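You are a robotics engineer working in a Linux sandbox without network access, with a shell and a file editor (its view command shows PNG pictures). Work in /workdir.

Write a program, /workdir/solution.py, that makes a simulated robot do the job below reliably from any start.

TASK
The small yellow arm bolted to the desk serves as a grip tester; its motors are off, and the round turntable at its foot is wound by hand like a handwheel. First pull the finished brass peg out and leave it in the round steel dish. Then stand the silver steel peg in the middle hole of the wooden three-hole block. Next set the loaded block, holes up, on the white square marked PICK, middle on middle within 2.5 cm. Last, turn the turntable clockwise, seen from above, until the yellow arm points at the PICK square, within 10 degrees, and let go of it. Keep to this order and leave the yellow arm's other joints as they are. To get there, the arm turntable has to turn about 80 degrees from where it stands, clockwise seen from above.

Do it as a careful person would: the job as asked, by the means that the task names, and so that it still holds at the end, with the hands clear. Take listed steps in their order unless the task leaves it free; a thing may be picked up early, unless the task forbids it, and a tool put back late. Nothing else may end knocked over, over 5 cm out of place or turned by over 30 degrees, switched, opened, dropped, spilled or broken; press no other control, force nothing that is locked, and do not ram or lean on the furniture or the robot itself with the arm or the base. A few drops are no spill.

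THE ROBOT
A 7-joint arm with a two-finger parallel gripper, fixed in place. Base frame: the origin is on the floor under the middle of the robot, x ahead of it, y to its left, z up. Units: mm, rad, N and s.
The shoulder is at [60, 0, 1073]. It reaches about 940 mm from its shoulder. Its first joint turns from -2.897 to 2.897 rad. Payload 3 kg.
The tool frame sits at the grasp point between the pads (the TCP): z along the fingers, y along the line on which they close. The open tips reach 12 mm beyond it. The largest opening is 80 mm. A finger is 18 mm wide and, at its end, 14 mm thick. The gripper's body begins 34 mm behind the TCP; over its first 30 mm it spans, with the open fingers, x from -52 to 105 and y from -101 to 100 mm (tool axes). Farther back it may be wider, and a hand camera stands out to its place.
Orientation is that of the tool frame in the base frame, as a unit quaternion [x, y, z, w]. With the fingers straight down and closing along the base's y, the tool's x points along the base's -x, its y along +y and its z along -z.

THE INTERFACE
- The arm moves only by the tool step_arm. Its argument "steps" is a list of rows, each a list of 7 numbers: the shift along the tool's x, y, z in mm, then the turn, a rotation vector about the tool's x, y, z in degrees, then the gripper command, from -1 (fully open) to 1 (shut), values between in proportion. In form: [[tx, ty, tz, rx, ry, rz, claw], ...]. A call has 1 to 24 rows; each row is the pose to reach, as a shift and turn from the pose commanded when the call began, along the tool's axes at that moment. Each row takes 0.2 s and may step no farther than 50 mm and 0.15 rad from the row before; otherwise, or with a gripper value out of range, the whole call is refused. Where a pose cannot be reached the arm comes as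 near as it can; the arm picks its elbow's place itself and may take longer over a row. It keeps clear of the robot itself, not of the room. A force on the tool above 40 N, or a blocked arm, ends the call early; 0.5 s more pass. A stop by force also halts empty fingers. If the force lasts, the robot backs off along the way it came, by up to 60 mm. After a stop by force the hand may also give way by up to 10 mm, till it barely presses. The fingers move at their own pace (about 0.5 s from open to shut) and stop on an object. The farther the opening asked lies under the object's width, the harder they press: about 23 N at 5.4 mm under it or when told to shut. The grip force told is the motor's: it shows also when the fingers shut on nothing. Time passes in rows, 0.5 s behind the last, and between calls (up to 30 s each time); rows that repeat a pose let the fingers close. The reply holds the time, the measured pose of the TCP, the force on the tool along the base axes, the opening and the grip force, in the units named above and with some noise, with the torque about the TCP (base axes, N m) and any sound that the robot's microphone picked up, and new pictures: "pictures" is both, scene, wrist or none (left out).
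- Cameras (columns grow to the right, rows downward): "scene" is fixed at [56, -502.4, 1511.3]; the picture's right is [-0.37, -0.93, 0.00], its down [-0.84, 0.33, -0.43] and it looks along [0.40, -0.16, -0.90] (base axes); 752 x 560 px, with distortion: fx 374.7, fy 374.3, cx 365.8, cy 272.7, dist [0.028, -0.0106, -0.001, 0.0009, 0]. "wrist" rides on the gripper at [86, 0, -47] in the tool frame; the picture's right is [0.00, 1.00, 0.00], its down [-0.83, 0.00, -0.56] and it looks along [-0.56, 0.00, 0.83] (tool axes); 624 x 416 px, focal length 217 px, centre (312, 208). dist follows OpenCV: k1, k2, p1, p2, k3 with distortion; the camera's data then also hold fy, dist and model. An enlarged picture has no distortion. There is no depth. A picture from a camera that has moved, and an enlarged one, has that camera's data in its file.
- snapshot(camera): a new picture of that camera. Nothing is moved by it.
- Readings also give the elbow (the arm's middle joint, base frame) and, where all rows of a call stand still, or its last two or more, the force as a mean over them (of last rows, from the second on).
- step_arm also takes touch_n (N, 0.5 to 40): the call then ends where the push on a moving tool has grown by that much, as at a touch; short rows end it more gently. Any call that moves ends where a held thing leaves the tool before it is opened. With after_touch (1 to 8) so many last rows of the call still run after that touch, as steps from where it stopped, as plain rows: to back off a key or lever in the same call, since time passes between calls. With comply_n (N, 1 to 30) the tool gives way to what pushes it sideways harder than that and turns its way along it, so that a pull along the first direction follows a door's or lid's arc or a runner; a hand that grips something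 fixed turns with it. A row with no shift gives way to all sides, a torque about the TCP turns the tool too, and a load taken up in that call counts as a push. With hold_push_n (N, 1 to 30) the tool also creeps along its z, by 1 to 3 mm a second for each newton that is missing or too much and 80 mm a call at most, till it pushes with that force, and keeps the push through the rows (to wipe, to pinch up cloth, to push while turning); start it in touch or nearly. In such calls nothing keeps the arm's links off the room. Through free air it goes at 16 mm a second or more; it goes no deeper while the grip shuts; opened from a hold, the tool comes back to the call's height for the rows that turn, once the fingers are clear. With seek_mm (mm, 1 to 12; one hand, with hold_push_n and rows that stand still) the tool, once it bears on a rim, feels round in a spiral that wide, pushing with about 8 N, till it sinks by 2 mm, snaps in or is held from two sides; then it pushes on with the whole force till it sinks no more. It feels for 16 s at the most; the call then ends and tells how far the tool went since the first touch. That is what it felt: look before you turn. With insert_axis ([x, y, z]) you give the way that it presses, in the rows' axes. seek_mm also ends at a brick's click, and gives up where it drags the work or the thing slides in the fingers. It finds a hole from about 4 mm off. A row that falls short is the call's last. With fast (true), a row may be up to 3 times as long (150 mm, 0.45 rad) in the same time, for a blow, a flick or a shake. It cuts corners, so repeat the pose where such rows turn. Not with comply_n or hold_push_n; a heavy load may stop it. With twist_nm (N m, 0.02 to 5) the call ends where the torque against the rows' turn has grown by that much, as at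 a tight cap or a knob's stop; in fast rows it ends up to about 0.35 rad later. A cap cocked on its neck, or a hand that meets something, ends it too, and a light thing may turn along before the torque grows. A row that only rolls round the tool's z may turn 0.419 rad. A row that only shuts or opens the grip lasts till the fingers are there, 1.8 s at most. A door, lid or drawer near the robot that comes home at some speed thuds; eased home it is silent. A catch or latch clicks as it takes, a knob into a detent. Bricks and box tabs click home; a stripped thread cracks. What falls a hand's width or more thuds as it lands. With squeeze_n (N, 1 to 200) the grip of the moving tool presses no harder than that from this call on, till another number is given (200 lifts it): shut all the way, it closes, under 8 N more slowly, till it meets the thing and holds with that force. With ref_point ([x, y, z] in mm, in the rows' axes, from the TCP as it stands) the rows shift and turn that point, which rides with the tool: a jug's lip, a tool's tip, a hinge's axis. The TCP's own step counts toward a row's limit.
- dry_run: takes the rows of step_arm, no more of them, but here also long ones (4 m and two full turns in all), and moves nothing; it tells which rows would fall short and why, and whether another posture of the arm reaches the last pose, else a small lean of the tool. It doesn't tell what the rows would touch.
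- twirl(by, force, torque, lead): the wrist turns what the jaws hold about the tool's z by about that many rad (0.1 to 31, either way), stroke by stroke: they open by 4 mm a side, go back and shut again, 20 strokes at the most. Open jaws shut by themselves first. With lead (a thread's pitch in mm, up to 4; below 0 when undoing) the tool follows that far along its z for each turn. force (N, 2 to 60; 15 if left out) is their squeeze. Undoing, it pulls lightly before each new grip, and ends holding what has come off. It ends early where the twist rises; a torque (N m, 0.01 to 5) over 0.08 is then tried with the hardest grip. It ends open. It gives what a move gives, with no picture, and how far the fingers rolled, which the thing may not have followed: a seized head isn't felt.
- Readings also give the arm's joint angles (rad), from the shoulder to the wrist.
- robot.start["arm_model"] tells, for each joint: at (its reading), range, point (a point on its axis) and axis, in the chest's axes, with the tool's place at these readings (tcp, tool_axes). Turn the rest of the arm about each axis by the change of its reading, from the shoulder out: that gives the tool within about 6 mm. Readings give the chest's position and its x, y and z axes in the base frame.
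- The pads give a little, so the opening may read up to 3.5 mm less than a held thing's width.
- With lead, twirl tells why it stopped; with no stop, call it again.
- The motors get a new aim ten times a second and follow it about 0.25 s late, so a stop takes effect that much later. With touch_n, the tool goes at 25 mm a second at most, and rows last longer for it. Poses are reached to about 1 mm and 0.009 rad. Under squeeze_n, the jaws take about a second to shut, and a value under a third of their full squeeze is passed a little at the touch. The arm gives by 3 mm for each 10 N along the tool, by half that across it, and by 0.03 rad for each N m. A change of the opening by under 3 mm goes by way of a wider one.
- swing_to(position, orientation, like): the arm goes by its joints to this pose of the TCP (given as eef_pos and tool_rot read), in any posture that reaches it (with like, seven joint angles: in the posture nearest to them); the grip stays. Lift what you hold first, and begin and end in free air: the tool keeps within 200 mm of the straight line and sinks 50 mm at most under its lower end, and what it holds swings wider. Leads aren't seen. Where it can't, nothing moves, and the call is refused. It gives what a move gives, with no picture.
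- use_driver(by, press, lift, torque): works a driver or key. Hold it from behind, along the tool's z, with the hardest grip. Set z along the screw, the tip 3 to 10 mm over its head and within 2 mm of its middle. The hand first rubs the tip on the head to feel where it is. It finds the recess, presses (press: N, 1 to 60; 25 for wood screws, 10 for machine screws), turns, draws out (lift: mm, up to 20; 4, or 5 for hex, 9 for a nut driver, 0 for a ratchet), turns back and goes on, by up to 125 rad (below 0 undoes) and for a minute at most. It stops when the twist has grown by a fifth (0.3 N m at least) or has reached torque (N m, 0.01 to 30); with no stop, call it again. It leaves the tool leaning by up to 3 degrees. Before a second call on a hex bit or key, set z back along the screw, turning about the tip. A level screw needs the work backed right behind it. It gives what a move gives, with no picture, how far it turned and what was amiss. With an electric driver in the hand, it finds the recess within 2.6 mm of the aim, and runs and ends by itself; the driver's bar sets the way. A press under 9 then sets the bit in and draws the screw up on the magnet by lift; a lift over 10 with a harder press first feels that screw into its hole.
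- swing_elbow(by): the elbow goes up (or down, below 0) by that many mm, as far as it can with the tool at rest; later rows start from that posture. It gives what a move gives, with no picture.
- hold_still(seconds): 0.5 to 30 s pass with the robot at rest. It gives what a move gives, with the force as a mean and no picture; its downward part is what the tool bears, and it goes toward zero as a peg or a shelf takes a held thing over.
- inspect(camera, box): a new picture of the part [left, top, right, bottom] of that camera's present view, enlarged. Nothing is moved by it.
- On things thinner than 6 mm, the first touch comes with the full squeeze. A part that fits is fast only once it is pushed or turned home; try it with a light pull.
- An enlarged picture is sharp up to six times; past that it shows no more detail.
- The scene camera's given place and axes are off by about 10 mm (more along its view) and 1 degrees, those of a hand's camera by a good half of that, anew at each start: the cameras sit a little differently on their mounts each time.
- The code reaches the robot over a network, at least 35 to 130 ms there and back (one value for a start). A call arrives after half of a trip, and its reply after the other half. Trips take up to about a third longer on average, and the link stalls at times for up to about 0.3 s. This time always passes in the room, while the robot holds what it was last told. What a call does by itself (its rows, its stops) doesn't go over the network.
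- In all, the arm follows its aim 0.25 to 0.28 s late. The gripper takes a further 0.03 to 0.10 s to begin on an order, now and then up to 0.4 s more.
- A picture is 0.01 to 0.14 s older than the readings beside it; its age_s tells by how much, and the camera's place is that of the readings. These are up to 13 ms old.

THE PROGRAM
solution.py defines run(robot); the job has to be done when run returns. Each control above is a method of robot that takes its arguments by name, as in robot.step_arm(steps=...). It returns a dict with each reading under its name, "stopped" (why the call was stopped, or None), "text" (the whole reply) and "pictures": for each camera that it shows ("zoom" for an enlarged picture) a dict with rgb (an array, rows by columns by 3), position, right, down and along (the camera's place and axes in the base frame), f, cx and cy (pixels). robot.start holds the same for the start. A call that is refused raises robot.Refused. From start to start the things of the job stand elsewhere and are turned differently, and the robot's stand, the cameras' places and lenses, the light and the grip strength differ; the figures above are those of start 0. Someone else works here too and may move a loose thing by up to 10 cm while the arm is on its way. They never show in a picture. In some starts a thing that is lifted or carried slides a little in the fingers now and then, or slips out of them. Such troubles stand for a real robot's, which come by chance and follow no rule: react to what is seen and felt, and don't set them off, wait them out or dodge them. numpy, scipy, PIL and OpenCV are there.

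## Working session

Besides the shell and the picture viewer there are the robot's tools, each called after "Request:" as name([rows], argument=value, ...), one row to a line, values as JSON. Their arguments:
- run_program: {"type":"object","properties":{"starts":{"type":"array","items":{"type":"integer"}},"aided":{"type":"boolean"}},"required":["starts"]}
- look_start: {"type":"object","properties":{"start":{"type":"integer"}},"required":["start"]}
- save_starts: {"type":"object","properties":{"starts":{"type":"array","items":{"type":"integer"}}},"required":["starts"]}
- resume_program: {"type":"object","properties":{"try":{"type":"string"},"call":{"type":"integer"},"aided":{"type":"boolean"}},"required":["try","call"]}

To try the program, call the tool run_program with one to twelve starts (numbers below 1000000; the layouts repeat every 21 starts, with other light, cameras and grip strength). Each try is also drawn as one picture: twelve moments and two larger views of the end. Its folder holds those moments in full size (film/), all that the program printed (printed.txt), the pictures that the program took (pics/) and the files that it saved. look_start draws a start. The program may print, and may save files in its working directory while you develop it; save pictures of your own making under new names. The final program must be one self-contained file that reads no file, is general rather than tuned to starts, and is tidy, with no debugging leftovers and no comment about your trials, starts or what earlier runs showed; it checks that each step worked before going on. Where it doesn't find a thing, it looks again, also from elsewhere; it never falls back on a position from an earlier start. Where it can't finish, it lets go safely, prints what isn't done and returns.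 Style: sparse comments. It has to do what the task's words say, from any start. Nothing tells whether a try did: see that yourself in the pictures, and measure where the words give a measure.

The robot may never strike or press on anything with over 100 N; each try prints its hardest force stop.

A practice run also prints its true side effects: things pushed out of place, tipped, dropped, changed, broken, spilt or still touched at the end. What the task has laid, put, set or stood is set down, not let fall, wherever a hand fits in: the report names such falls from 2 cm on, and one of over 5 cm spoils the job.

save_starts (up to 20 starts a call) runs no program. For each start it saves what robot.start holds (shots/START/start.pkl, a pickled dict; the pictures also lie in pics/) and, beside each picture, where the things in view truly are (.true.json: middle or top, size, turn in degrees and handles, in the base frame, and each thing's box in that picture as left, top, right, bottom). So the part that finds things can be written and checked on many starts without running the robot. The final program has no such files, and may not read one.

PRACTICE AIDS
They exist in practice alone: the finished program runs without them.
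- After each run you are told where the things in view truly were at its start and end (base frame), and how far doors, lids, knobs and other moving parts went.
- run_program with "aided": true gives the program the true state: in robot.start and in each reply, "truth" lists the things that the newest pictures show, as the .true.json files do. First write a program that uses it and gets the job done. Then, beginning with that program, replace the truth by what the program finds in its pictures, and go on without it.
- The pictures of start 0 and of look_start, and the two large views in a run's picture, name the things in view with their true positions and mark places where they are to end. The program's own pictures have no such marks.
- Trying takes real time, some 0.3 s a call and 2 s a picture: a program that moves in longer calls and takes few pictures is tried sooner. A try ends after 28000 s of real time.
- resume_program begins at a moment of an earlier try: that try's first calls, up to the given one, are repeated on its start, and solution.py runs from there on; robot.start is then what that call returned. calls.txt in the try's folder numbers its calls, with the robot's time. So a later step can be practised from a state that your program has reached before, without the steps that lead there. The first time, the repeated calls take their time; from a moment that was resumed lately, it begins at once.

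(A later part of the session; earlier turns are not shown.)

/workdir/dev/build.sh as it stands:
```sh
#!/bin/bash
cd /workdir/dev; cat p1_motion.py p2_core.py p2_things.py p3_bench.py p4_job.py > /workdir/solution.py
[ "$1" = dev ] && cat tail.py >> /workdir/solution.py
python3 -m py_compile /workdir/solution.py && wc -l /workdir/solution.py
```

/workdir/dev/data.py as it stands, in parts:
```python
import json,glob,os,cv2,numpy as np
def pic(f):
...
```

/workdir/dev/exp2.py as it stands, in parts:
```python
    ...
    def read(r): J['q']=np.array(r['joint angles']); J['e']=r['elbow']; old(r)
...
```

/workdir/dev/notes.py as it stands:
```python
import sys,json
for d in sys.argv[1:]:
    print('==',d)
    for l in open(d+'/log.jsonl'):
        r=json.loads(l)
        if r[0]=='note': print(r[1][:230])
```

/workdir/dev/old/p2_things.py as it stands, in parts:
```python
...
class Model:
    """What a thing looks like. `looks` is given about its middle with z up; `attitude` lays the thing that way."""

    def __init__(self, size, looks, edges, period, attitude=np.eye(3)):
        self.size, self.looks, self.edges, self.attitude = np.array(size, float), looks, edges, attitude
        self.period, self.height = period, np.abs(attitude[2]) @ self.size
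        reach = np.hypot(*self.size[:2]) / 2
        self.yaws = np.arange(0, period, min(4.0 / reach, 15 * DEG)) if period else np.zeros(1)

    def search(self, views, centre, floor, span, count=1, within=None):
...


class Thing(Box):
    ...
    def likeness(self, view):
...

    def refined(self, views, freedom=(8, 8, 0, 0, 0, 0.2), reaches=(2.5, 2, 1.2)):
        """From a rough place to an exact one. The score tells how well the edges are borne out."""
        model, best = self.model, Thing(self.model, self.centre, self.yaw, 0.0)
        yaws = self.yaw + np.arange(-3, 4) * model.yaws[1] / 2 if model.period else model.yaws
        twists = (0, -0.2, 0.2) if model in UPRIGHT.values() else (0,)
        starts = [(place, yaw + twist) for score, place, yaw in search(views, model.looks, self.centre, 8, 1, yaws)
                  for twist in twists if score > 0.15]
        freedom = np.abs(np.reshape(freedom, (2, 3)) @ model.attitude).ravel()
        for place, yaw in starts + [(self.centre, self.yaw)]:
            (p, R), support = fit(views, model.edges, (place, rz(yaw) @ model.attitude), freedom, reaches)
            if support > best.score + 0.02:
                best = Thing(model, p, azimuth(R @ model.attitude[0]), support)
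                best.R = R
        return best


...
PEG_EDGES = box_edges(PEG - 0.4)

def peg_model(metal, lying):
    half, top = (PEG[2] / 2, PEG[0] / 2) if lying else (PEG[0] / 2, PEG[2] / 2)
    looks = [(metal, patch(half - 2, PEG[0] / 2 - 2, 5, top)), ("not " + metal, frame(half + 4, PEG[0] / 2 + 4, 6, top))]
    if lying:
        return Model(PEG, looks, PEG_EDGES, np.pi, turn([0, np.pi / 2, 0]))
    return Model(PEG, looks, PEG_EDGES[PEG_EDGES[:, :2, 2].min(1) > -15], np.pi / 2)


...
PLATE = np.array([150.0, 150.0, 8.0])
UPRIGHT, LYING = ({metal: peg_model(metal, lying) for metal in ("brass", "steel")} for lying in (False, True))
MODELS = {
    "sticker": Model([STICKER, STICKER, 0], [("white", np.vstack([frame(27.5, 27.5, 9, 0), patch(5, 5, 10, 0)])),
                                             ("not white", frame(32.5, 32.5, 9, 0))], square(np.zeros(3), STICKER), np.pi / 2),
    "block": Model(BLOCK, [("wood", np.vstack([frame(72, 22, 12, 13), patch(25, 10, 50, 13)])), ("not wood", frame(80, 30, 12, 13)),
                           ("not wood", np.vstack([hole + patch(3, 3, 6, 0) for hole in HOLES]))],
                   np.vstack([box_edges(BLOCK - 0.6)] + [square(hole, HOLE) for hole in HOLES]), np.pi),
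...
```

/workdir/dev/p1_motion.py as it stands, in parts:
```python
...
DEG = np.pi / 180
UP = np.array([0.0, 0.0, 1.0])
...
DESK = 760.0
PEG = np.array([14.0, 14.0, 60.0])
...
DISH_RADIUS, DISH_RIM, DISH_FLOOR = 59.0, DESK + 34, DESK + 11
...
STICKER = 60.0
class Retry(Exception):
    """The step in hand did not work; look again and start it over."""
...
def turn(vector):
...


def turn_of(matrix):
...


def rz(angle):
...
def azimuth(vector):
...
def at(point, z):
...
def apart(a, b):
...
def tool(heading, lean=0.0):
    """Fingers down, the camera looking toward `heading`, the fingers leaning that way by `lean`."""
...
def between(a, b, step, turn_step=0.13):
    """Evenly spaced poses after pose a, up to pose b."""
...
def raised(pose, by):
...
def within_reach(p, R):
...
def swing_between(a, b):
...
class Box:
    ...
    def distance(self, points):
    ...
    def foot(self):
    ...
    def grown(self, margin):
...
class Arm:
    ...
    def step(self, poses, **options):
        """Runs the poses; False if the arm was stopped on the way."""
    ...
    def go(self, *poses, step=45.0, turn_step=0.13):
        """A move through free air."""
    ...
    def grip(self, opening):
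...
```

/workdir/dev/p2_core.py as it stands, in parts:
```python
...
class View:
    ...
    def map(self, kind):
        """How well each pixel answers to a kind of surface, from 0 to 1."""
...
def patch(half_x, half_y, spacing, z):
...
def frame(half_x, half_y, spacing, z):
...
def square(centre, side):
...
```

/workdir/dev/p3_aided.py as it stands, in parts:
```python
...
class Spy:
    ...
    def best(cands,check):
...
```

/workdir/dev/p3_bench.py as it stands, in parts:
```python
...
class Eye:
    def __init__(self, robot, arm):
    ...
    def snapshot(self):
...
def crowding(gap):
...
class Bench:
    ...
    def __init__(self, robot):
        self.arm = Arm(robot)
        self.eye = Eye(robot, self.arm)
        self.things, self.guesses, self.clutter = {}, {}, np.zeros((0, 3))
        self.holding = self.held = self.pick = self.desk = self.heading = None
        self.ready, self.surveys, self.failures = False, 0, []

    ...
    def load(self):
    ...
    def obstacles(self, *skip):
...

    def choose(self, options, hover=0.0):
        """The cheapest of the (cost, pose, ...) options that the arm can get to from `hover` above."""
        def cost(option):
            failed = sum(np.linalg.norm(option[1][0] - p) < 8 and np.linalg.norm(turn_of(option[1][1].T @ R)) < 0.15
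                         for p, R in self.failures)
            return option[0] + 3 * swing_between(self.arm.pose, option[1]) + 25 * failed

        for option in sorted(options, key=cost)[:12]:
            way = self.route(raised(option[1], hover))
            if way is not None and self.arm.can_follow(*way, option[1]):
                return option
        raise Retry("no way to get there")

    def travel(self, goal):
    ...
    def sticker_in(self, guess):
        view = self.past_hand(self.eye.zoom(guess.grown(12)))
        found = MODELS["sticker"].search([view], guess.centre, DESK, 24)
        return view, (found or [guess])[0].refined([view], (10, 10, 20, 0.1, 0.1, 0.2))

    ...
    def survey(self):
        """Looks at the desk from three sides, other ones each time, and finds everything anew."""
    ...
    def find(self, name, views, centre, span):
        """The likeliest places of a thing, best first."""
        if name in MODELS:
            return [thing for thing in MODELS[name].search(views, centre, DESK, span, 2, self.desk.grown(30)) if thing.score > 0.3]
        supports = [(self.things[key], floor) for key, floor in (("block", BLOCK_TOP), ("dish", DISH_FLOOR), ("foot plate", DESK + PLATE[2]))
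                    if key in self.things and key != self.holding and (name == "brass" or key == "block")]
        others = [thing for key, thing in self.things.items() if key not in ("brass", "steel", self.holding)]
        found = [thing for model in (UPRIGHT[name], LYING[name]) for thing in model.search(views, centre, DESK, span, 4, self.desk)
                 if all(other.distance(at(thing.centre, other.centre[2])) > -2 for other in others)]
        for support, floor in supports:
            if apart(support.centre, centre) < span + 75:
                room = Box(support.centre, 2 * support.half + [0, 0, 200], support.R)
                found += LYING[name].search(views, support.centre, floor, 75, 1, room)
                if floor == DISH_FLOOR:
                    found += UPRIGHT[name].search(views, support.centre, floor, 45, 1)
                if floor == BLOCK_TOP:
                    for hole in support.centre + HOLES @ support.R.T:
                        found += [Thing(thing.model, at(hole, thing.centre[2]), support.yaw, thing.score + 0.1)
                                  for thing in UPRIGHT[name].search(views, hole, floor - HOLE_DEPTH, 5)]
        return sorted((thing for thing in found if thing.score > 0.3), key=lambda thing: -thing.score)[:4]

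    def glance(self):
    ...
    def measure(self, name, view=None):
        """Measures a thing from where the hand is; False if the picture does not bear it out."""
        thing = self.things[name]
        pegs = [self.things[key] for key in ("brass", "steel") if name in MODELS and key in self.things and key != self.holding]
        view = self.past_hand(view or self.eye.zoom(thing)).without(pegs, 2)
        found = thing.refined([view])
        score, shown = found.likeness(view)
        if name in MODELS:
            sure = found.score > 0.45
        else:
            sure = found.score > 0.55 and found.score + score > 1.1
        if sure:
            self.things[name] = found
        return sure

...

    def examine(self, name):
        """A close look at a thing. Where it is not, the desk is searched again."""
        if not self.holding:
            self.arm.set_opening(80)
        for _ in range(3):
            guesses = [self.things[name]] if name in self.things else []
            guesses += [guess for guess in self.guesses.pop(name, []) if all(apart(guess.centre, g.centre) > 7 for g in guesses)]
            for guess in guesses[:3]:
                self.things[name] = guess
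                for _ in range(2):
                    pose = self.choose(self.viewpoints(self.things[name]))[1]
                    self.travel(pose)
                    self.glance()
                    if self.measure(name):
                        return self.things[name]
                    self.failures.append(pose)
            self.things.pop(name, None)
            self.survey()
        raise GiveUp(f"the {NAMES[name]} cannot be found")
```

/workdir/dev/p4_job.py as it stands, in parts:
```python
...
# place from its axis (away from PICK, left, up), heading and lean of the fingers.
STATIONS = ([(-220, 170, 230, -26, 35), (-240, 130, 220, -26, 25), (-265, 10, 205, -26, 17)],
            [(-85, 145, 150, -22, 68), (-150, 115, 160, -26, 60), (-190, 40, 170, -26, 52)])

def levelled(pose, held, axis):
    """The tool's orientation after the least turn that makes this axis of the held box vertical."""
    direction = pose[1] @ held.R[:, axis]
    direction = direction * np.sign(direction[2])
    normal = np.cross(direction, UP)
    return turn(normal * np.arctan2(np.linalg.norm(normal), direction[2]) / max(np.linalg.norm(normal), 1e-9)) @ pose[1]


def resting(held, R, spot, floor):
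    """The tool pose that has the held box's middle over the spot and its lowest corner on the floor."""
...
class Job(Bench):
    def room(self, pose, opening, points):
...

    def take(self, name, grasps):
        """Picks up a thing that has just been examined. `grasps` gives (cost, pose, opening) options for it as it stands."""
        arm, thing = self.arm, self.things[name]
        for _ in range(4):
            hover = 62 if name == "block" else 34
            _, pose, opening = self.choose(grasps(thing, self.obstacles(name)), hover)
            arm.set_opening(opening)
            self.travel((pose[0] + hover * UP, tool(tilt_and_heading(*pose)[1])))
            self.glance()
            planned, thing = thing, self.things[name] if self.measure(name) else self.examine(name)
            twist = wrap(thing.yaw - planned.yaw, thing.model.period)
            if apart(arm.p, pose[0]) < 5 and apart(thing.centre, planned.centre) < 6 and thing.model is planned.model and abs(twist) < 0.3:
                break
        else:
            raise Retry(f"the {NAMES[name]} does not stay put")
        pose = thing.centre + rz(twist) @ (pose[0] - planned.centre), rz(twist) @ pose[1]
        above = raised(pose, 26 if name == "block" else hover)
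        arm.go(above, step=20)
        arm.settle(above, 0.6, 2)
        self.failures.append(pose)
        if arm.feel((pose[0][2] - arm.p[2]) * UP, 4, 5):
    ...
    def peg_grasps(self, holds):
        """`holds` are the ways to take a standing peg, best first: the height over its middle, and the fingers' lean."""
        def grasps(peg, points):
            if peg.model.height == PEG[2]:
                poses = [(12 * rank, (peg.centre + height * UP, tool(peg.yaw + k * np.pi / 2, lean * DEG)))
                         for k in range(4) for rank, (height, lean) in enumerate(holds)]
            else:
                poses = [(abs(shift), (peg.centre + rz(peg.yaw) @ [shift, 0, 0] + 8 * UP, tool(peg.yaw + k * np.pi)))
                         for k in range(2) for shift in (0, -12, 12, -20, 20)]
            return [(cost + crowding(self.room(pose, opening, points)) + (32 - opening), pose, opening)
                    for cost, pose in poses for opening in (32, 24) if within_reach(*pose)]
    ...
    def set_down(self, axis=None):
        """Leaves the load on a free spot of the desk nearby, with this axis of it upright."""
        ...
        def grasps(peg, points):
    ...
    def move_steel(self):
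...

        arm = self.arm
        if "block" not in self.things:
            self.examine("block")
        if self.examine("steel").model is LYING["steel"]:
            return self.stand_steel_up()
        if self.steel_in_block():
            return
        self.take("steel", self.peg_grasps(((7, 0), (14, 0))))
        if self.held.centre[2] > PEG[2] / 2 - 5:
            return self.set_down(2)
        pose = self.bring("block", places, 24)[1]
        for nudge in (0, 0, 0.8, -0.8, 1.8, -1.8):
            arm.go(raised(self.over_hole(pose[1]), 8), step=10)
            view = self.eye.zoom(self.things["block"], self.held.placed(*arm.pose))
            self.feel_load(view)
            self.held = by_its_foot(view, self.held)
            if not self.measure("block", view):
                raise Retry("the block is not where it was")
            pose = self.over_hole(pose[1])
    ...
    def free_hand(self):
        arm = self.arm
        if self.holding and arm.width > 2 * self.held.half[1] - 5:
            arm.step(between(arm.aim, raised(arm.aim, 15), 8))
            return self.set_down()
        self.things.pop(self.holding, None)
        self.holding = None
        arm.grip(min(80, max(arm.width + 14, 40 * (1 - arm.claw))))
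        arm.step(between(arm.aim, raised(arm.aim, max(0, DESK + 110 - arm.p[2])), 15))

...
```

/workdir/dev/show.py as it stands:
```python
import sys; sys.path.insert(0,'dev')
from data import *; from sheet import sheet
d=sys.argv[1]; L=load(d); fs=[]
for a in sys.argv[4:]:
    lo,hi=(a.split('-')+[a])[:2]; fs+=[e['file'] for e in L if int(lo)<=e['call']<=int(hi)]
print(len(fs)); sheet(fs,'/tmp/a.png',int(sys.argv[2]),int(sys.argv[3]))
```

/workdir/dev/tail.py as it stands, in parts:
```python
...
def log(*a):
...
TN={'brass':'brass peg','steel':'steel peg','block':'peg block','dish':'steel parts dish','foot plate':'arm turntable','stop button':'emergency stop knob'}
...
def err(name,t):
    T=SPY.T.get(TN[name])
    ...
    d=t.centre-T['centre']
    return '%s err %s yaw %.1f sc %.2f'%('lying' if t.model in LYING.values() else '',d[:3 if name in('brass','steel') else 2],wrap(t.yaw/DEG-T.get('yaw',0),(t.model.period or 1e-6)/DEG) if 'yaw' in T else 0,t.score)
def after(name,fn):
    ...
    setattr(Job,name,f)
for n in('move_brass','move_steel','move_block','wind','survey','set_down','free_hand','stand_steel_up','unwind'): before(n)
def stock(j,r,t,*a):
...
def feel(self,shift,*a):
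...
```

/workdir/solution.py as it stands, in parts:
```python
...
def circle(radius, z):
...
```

```bash
cd /workdir; python3 - <<'E'
s=open('dev/p4_job.py').read()
old=s[s.index('STATIONS = '):s.index('def levelled')]
new='''STATIONS = ([(-230, 170, 230, -45, 35), (-250, 130, 220, -52, 28), (-265, 60, 205, -55, 25)],
            [(-110, 140, 150, -36, 70), (-150, 110, 160, -45, 74), (-170, 40, 160, -47, 76)])


'''
s=s.replace(old,new); open('dev/p4_job.py','w').write(s)
E
python3 dev/notes.py runs/013_start21 | sed -n 30,75p | cut -c1-200; ls runs/013_start21 | head -30; ls runs/013_start21/pics | sed -n 25,50p | tr '\n' ' '
```

```text
[62]   choose 0.4s cost 21 of 8 [ 305.5 -759.1  904.3] head 60 tilt 8
[66]   measure brass True lying err [-0.4 -0.2  0. ] yaw -90.0 sc 0.99 col 0.95 shown 1.00
[66] >> move_steel
[71]   measure steel True  err [-0.6 -0.2  0. ] yaw 1.5 sc 0.96 col 0.98 shown 1.00
[72]   choose 0.8s cost 0 of 12 [ 259.4 -540.2  797. ] head -88 tilt 0 32
[77]   measure steel True  err [-0.   0.7  0. ] yaw 1.5 sc 0.91 col 0.99 shown 1.00
[81]   feel False [ -0.   -0.  -32.7] went [ -0.3   1.2 -31.7] z 798.0
[85]   in_hand 0.73 [-0.2  0.4  0.1] [ 0.3 -0.   0. ]
[85]   held [-1.1  0.   7.9] tilt 0.3 true [-2.1  0.1  8.1] 0
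[86]   choose 8.8s cost 32 of 4 [ 121.6 -760.7  823.9] head -90 tilt 0
[87] STOPPED stopped in row 12: the held thing left the tool; the commanded pose is now the measured one [-0.1, 1.0, 0.3]
[87] !! move_steel Retry('a move was stopped: stopped in row 12: the held thing left the tool; the commanded pose is now the measured one')
[87] >> free_hand
[89] >> survey
[100]   heading agreement 0.18
[100] stock 2.8s clutter 2365 theta 82.24 80.0 pick [-0.4  0.2  0. ] mount [0.1 3.1 5.6]
[100]      foot plate  err [ 0.6 -1.5] yaw 0.0 sc 0.68 []
[100]      stop button  err [-2.4  2.2] yaw 0.0 sc 0.90 [0.9]
[100]      block  err [-1.4  1.2] yaw 0.0 sc 0.79 [0.79]
[100]      dish  err [-1.8 -0.3] yaw -0.0 sc 0.80 [0.53, 0.48]
[100]      brass lying err [-0.4 -0.2  0. ] yaw -90.0 sc 0.99 [0.7, 0.49, 0.49, 0.43]
[100]      steel lying err [-1.9  1.2  0. ] yaw 84.0 sc 0.72 [0.72, 0.58, 0.55, 0.54]
[100] >> move_steel
[105]   measure steel True lying err [-0.6  0.2  0. ] yaw -89.3 sc 0.98 col 1.00 shown 1.00
[105] >> stand_steel_up
[105] !! stand_steel_up Retry('no way to get there')
[105] >> free_hand
[107] >> survey
[121]   heading agreement 0.29
[121] stock 4.6s clutter 2471 theta 82.24 80.0 pick [-0.4  0.2  0. ] mount [0.1 3.1 5.6]
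[121]      foot plate  err [ 0.6 -1.5] yaw 0.0 sc 0.68 []
[121]      stop button  err [-2.4  2.2] yaw 0.0 sc 0.90 [0.88, 0.42]
[121]      block  err [-1.4  1.2] yaw 0.0 sc 0.79 [0.78]
[121]      dish  err [-1.8 -0.3] yaw -0.0 sc 0.80 [0.47, 0.46]
[121]      brass lying err [-0.4 -0.2  0. ] yaw -90.0 sc 0.99 [0.6, 0.5, 0.43, 0.42]
[121]      steel lying err [-0.6  0.2  0. ] yaw -89.3 sc 0.98 [0.77, 0.56, 0.54, 0.43]
[121] >> move_steel
[126]   measure steel True lying err [-0.5 -0.1  0. ] yaw -89.4 sc 0.99 col 1.00 shown 1.00
[126] >> stand_steel_up
[126] !! stand_steel_up Retry('no way to get there')
[126] >> free_hand
[128] >> survey
[140]   heading agreement 0.30
[140] stock 3.1s clutter 2531 theta 82.24 80.0 pick [-0.4  0.2  0. ] mount [0.1 3.1 5.6]
[140]      foot plate  err [ 0.6 -1.5] yaw 0.0 sc 0.68 []
[140]      stop button  err [-2.4  2.2] yaw 0.0 sc 0.90 [0.94, 0.35]
calls.txt
film
film.png
log.jsonl
pics
printed.txt
solution.py
stock100.json
stock121.json
stock140.json
stock160.json
stock180.json
stock20.json
stock201.json
stock220.json
stock240.json
stock260.json
stock281.json
stock300.json
stock32.json
stock320.json
stock340.json
stock361.json
stock380.json
stock400.json
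033_zoom.json 033_zoom.png 038_zoom.json 038_zoom.png 043_wrist.json 043_wrist.png 044_zoom.json 044_zoom.png 049_wrist.json 049_wrist.png 050_zoom.json 050_zoom.png 059_zoom.json 059_zoom.png 066_zoom.json 066_zoom.png 067_wrist.json 067_wrist.png 068_zoom.json 068_zoom.png 077_wrist.json 077_wrist.png 078_zoom.json 078_zoom.png 083_wrist.json 083_wrist.png 
```

```bash
cd /workdir; cat > dev/map.py <<'E'
import sys,json,numpy as np,cv2
d=json.load(open(sys.argv[1])); O=np.array(d['obst']); C=np.array(d['clutter']); c=np.array([float(sys.argv[2]),float(sys.argv[3])]); S=1.4
im=np.full((800,800,3),255,np.uint8)
def px(p): return int(400+S*(p[0]-c[0])),int(400-S*(p[1]-c[1]))
for p in O[np.argsort(O[:,2])]:
    h=min(255,int((p[2]-760)*2.5)); cv2.circle(im,px(p),2,(255-h,100,h),-1)
for p in C: cv2.circle(im,px(p),2,(0,160,0),-1)
cv2.drawMarker(im,px(c),(0,0,0)); cv2.imwrite('/tmp/m.png',im)
E
python3 dev/map.py runs/013_start21/stock121.json 189 -676; python3 dev/show.py runs/013_start21 2 620 104 105 110 114; python3 -c "
import cv2,numpy as np
a=cv2.imread('/tmp/a.png');m=cv2.imread('/tmp/m.png');m=cv2.resize(m,(a.shape[0],a.shape[0]));cv2.imwrite('/tmp/a.png',np.hstack([a,m]))"
```

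```text
2
```

View /tmp/a.png

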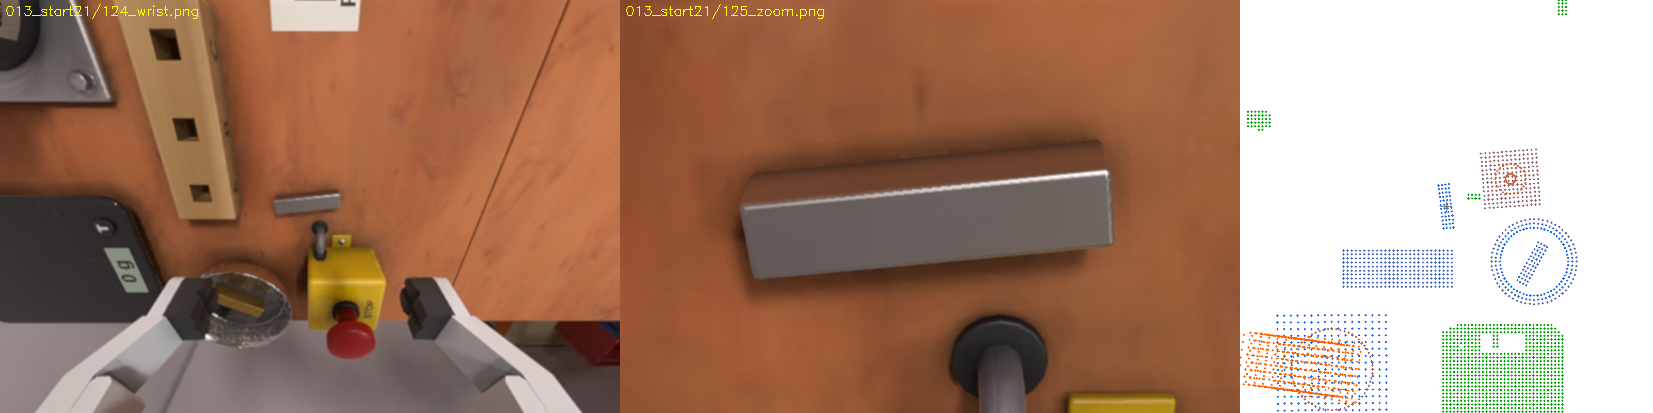

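```bash
cd /workdir; cp -r dev /tmp/dev_bak1; python3 - <<'E'
def sub(f,pairs):
    s=open(f).read()
    for a,b in pairs:
        assert s.count(a)==1,(f,a,s.count(a))
        s=s.replace(a,b)
    open(f,'w').write(s)
sub('dev/p2_things.py',[
('''    def __init__(self, size, looks, edges, period, attitude=np.eye(3)):
        self.size, self.looks, self.edges, self.attitude = np.array(size, float), looks, edges, attitude
        self.period, self.height = period, np.abs(attitude[2]) @ self.size
''','''    def __init__(self, size, looks, edges, period, attitude=np.eye(3), freedom=(8, 8, 0, 0, 0, 0.2)):
        self.size, self.looks, self.edges, self.attitude = np.array(size, float), looks, edges, attitude
        self.period, self.height, self.freedom = period, np.abs(attitude[2]) @ self.size, freedom
'''),
('def refined(self, views, freedom=(8, 8, 0, 0, 0, 0.2), reaches=(2.5, 2, 1.2)):','def refined(self, views, reaches=(2.5, 2, 1.2)):'),
('''        freedom = np.abs(np.reshape(freedom, (2, 3)) @ model.attitude).ravel()
''',''),
('model.attitude), freedom, reaches)','model.attitude), model.freedom, reaches)'),
('''def peg_model(metal, lying):
    half, top = (PEG[2] / 2, PEG[0] / 2) if lying else (PEG[0] / 2, PEG[2] / 2)
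    looks = [(metal, patch(half - 2, PEG[0] / 2 - 2, 5, top)), ("not " + metal, frame(half + 4, PEG[0] / 2 + 4, 6, top))]
    if lying:
        return Model(PEG, looks, PEG_EDGES, np.pi, turn([0, np.pi / 2, 0]))
    return Model(PEG, looks, PEG_EDGES[PEG_EDGES[:, :2, 2].min(1) > -15], np.pi / 2)
''','''def peg_looks(metal, length, height):
    return [(metal, patch(length / 2 - 2, PEG[0] / 2 - 2, 5, height / 2)),
            ("not " + metal, frame(length / 2 + 4, PEG[0] / 2 + 4, 6, height / 2))]


def standing_peg(metal):
    return Model(PEG, peg_looks(metal, PEG[0], PEG[2]), PEG_EDGES[PEG_EDGES[:, :2, 2].min(1) > -15], np.pi / 2)


def fallen_peg(metal, slope):
    looks = [(kind, points @ turn([0, slope, 0])) for kind, points in peg_looks(metal, PEG[2], PEG[0])]
    period, freedom = (2 * np.pi, (4, 8, 8, 0.2, 0.15, 0.25)) if slope else (np.pi, (0, 8, 8, 0.2, 0, 0))
    return Model(PEG, looks, PEG_EDGES, period, turn([0, np.pi / 2 - slope, 0]), freedom)
'''),
('''UPRIGHT, LYING = ({metal: peg_model(metal, lying) for metal in ("brass", "steel")} for lying in (False, True))
''','''METALS = ("brass", "steel")
UPRIGHT = {metal: standing_peg(metal) for metal in METALS}
LYING = {metal: fallen_peg(metal, 0) for metal in METALS}
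LEANING = {metal: [fallen_peg(metal, slope * DEG) for slope in (16, 33, 52)] for metal in METALS}
'''),
('''("not white", frame(32.5, 32.5, 9, 0))], square(np.zeros(3), STICKER), np.pi / 2),''',
'''("not white", frame(32.5, 32.5, 9, 0))],
                     square(np.zeros(3), STICKER), np.pi / 2, freedom=(10, 10, 20, 0.1, 0.1, 0.2)),'''),
])
sub('dev/p3_bench.py',[
('.refined([view], (10, 10, 20, 0.1, 0.1, 0.2))','.refined([view])'),
('''    def choose(self, options, hover=0.0):
        """The cheapest of the (cost, pose, ...) options that the arm can get to from `hover` above."""
        def cost(option):
            failed = sum(np.linalg.norm(option[1][0] - p) < 8 and np.linalg.norm(turn_of(option[1][1].T @ R)) < 0.15
                         for p, R in self.failures)
            return option[0] + 3 * swing_between(self.arm.pose, option[1]) + 25 * failed

        for option in sorted(options, key=cost)[:12]:
''','''    def cost(self, option):
        cost, pose = option[:2]
        failed = sum(np.linalg.norm(pose[0] - p) < 8 and np.linalg.norm(turn_of(pose[1].T @ R)) < 0.15 for p, R in self.failures)
        return cost + 3 * swing_between(self.arm.pose, pose) + 25 * failed

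    def choose(self, options, hover=0.0):
        """The cheapest of the (cost, pose, ...) options that the arm can get to from `hover` above."""
        for option in sorted(options, key=self.cost)[:12]:
'''),
('''        others = [thing for key, thing in self.things.items() if key not in ("brass", "steel", self.holding)]
        found = [thing for model in (UPRIGHT[name], LYING[name]) for thing in model.search(views, centre, DESK, span, 4, self.desk)
                 if all(other.distance(at(thing.centre, other.centre[2])) > -2 for other in others)]
''','''        found = [thing for model in (UPRIGHT[name], LYING[name]) for thing in model.search(views, centre, DESK, span, 4, self.desk)]
        if name in self.dropped:
            found += [Thing(model, thing.centre, thing.yaw, 0.9 * thing.score) for model in LEANING[name]
                      for thing in model.search(views, self.dropped[name], DESK, 200, 2, self.desk)]
        found = [thing for thing in found if self.on_bare_desk(thing.centre)]
'''),
('''        return sorted((thing for thing in found if thing.score > 0.3), key=lambda thing: -thing.score)[:4]
''','''        best = []
        for thing in sorted(found, key=lambda thing: -thing.score):
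            if thing.score > 0.3 and all(apart(thing.centre, other.centre) > 7 for other in best):
                best.append(thing)
        return best[:4]

    def on_bare_desk(self, place):
        return all(apart(place, thing.centre) > DISH_RADIUS - 6 if name == "dish" else thing.distance(at(place, thing.centre[2])) > -2
                   for name, thing in self.things.items() if name in MODELS and name != self.holding)
'''),
('''        found = thing.refined([view])
        score, shown = found.likeness(view)
''','''        found = thing.refined([view])
        if name in METALS and thing.model is not UPRIGHT[name] and (found.score < 0.8 or thing.model is not LYING[name]):
            rivals = [guess.refined([view]) for model in [LYING[name]] + LEANING[name]
                      for guess in model.search([view], thing.centre, max(thing.foot(), DESK), 25)]
            found = max([found] + rivals, key=lambda rival: rival.score + 0.1 * (rival.model is LYING[name]))
        score, shown = found.likeness(view)
'''),
('self.things, self.guesses, self.clutter = {}, {}, np.zeros((0, 3))','self.things, self.guesses, self.dropped, self.clutter = {}, {}, {}, np.zeros((0, 3))'),
])
sub('dev/p4_job.py',[
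('''        arm, thing = self.arm, self.things[name]
        for _ in range(4):
            hover = 62 if name == "block" else 34
            _, pose, opening = self.choose(grasps(thing, self.obstacles(name)), hover)
''','''        arm, thing, hover = self.arm, self.things[name], 62 if name == "block" else 34
        for attempt in range(5):
            options = grasps(thing, self.obstacles(name))
            if attempt < 2 and self.fallen(name) and min(map(self.cost, options), default=np.inf) > 65:
                self.drag(name, grasps)
                thing = self.examine(name)
                continue
            _, pose, opening = self.choose(options, hover)
'''),
('''            if apart(arm.p, pose[0]) < 5 and apart(thing.centre, planned.centre) < 6 and thing.model is planned.model and abs(twist) < 0.3:
''','''            shift, rise = apart(thing.centre, planned.centre), abs(thing.R[2, 2] - planned.R[2, 2])
            if apart(arm.p, pose[0]) < 5 and shift < 6 and abs(twist) < 0.3 and rise < 0.3:
'''),
('''    def take(self, name, grasps):
''','''    def fallen(self, name):
        return name in METALS and self.things[name].model is not UPRIGHT[name]

    def drag(self, name, grasps):
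        """Draws a fallen peg under the shut fingertips to where there is room to take it."""
        arm, peg, points = self.arm, self.things[name], self.obstacles(name)
        flat = Thing(LYING[name], at(peg.centre, 0), peg.yaw)
        low = points[(points[:, 2] < DESK + 40) & (np.linalg.norm(points - peg.centre, axis=1) < 180)] * [1, 1, 0]
        ends, options = [], []
        for direction, length in itertools.product(np.arange(12) * np.pi / 6, (45, 90)):
            shift = rz(direction) @ [length, 0, 0]
            gaps = [flat.distance(low - s * shift).min(initial=40) for s in np.linspace(0, 1, 12)]
            if min(gaps) > min(gaps[0] - 1, 5) and self.desk.grown(-60).distance(peg.centre + shift) < 0:
                moved = Thing(LYING[name], at(peg.centre + shift, DESK + PEG[0] / 2), peg.yaw)
                ends.append((min([999] + [option[0] for option in grasps(moved, points)]) + length / 9 - gaps[-1] / 2, shift))
        for cost, shift in sorted(ends, key=lambda end: end[0])[:4]:
            for heading, lean in itertools.product(np.arange(12) * np.pi / 6, (-20, 0, 20)):
                R = tool(heading, lean * DEG)
                poses = [(peg.centre + 8 * UP - R @ [9 * np.sign(lean), 0, 12] + s * shift, R) for s in (0, 0.5, 1)]
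                if all(within_reach(*pose) for pose in poses):
                    options.append((cost + crowding(min(self.room(pose, 0, points) for pose in poses)) + abs(lean), poses[0], shift))
        arm.grip(0)
        _, pose, shift = self.choose(options, 25)
        self.travel(raised(pose, 25))
        self.failures.append(pose)
        if arm.feel(-33 * UP, 3):
            arm.step(between(arm.aim, (arm.aim[0] + shift, arm.aim[1]), 5), hold_push_n=4)
            self.things[name] = Thing(LYING[name], at(peg.centre + arm.p - pose[0], DESK + PEG[0] / 2), peg.yaw)
        arm.aim = arm.pose
        arm.go(raised(arm.aim, 70), step=15)

    def take(self, name, grasps):
'''),
('''            if peg.model.height == PEG[2]:
''','''            if peg.model in UPRIGHT.values():
'''),
('(peg.centre + rz(peg.yaw) @ [shift, 0, 0] + 8 * UP, tool(peg.yaw + k * np.pi))','(peg.centre + shift * peg.R[:, 2] + 8 * UP, tool(peg.yaw + k * np.pi))'),
('''        if self.held.centre[2] > PEG[2] / 2 - 5:
            return self.set_down(2)
''','''        if leaning or self.held.centre[2] > PEG[2] / 2 - 5:
            return self.set_down()
'''),
('''        self.take("steel", self.peg_grasps(((7, 0), (14, 0))))
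''','''        leaning = self.fallen("steel")
        self.take("steel", self.peg_grasps(((7, 0), (14, 0))))
'''),
('''        self.things.pop(self.holding, None)
        self.holding = None
''','''        if self.holding:
            self.dropped[self.holding] = arm.p
            self.things.pop(self.holding, None)
        self.holding = None
'''),
])
E
grep -n '"brass", "steel"' dev/p[1-4]_{motion,core,things,bench,job}.py 2>/dev/null; dev/build.sh dev
```

```text
dev/p2_things.py:72:METALS = ("brass", "steel")
dev/p3_bench.py:8:LOOSE = ("block", "dish", "brass", "steel")
dev/p3_bench.py:304:        pegs = [self.things[key] for key in ("brass", "steel") if name in MODELS and key in self.things and key != self.holding]
dev/p4_job.py:142:            for peg in ("brass", "steel"):
1568 /workdir/solution.py
```

```bash
cd /workdir; cat > dev/sub.py <<'E'
def sub(f,pairs):
    s=open(f).read()
    for a,b in pairs:
        assert s.count(a)==1,(f,a,s.count(a))
        s=s.replace(a,b)
    open(f,'w').write(s)
E
python3 - <<'E'
import sys; sys.path.insert(0,'dev'); from sub import sub
sub('dev/p3_bench.py',[
('''        if name in self.dropped:
            found += [Thing(model, thing.centre, thing.yaw, 0.9 * thing.score) for model in LEANING[name]
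                      for thing in model.search(views, self.dropped[name], DESK, 200, 2, self.desk)]
''','''        if name in self.strayed:
            found += [Thing(model, thing.centre, thing.yaw, 0.9 * thing.score) for model in LEANING[name]
                      for thing in model.search(views, centre, DESK, span, 3, self.desk)]
'''),
('self.things, self.guesses, self.dropped, self.clutter = {}, {}, {}, np.zeros((0, 3))','self.things, self.guesses, self.strayed, self.clutter = {}, {}, set(), np.zeros((0, 3))'),
('''            self.things.pop(name, None)
            self.survey()
''','''            self.lose(name)
            self.survey()
'''),
('''    def examine(self, name):
''','''    def lose(self, name):
        self.things.pop(name, None)
        self.strayed.add(name)

    def examine(self, name):
'''),
('for key in ("brass", "steel") if name in MODELS','for key in METALS if name in MODELS'),
])
sub('dev/p4_job.py',[
('''        if self.holding:
            self.dropped[self.holding] = arm.p
            self.things.pop(self.holding, None)
''','''        self.lose(self.holding)
'''),
('for peg in ("brass", "steel"):','for peg in METALS:'),
])
sub('dev/tail.py',[("'stand_steel_up','unwind')","'stand_steel_up','unwind','drag')"),
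("'lying' if t.model in LYING.values() else ''","'lying' if t.model in LYING.values() else 'leaning %.0f/%s'%(np.degrees(np.arccos(t.R[2,2])),T['tilt']) if t.model in sum(LEANING.values(),[]) else ''")])
E
cat > dev/scen.py <<'E'

# ======== scenarios
EEF={0:(338,-348),1:(306,377),2:(489,-181),3:(352,-166),4:(347,340),5:(502,221),6:(398,62),7:(403,389),8:(414,253),9:(436,302),10:(367,358),11:(330,452),12:(438,18),13:(84,-387),14:(428,-39),15:(436,-186),16:(341,-345),17:(380,-40),18:(363,322),19:(387,136),20:(262,372)}
SCEN={7:('steel','block',42,0),9:('steel','block',25,0.5),10:('brass','dish',30,0),11:('steel','stop',0,0),12:('brass','block',45,0.3),14:('steel','along',0,0)}
_bring=Job.bring
def bring(j,*a):
    lay=min(EEF,key=lambda k:apart(EEF[k],SPY.start['eef_pos'])); sc=SCEN.get(lay)
    if sc and sc[0]==j.holding:
        del SCEN[lay]; name,kind,d,skew=sc; arm=j.arm; opts=[]; lift=2
        if kind in('block','along'):
            b=j.things['block']
            for s in(-1,1):
                n=b.R[:,1]*s
                if kind=='block': opts.append((b.centre+n*(25+d)+b.R[:,0]*20,rz(skew)@-n))
                else: opts+=[(b.centre+n*37-b.R[:,0]*35*k,b.R[:,0]*k) for k in(-1,1)]; lift=12
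        elif kind=='dish':
            b=j.things['dish']; opts=[(b.centre+rz(k)@[59+d,0,0],rz(k)@[-1,0,0]) for k in np.arange(12)*np.pi/6]
        else:
            b=j.things['stop button']; lift=25
            opts=[(b.centre+rz(b.yaw+k*np.pi/2)@[52,-35*s,0],rz(b.yaw+k*np.pi/2)@[0,s,0]) for k in range(4) for s in(-1,1)]
        P=j.obstacles(); O=[]
        for spot,dirn in opts:
            for k in(0,np.pi):
                R=levelled(arm.pose,j.held,2); R=rz(azimuth(dirn)+k-azimuth(np.cross(R[:,1],UP)))@R; R=turn(np.cross(UP,dirn)*24*DEG)@R
                pose=resting(j.held,R,spot+12*dirn,DESK+lift)
                if within_reach(*pose): O.append((crowding(j.room(pose,30,P))+max(0,30-np.linalg.norm(P[:,:2]-spot[:2],axis=1).min())/9,pose))
        pose=j.choose(O,30)[1]; j.travel(raised(pose,30)); arm.feel(-30*UP,4); arm.grip(34); arm.go(raised(arm.aim,60)); arm.grip(0); SPY.snapshot(camera='scene')
        log('SCENARIO',sc,SPY.T[TN[name]]); raise Retry('scenario')
    return _bring(j,*a)
Job.bring=bring
E
cat > dev/build.sh <<'E'
#!/bin/bash
cd /workdir/dev; cat p1_motion.py p2_core.py p2_things.py p3_bench.py p4_job.py > /workdir/solution.py
[ -n "$1" ] && cat tail.py >> /workdir/solution.py
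[ "$1" = scen ] && cat scen.py >> /workdir/solution.py
python3 -m py_compile /workdir/solution.py && wc -l /workdir/solution.py
E
dev/build.sh scen; python3 -m pyflakes solution.py 2>&1 | head
```

```text
1600 /workdir/solution.py
python3.13: No module named pyflakes
```

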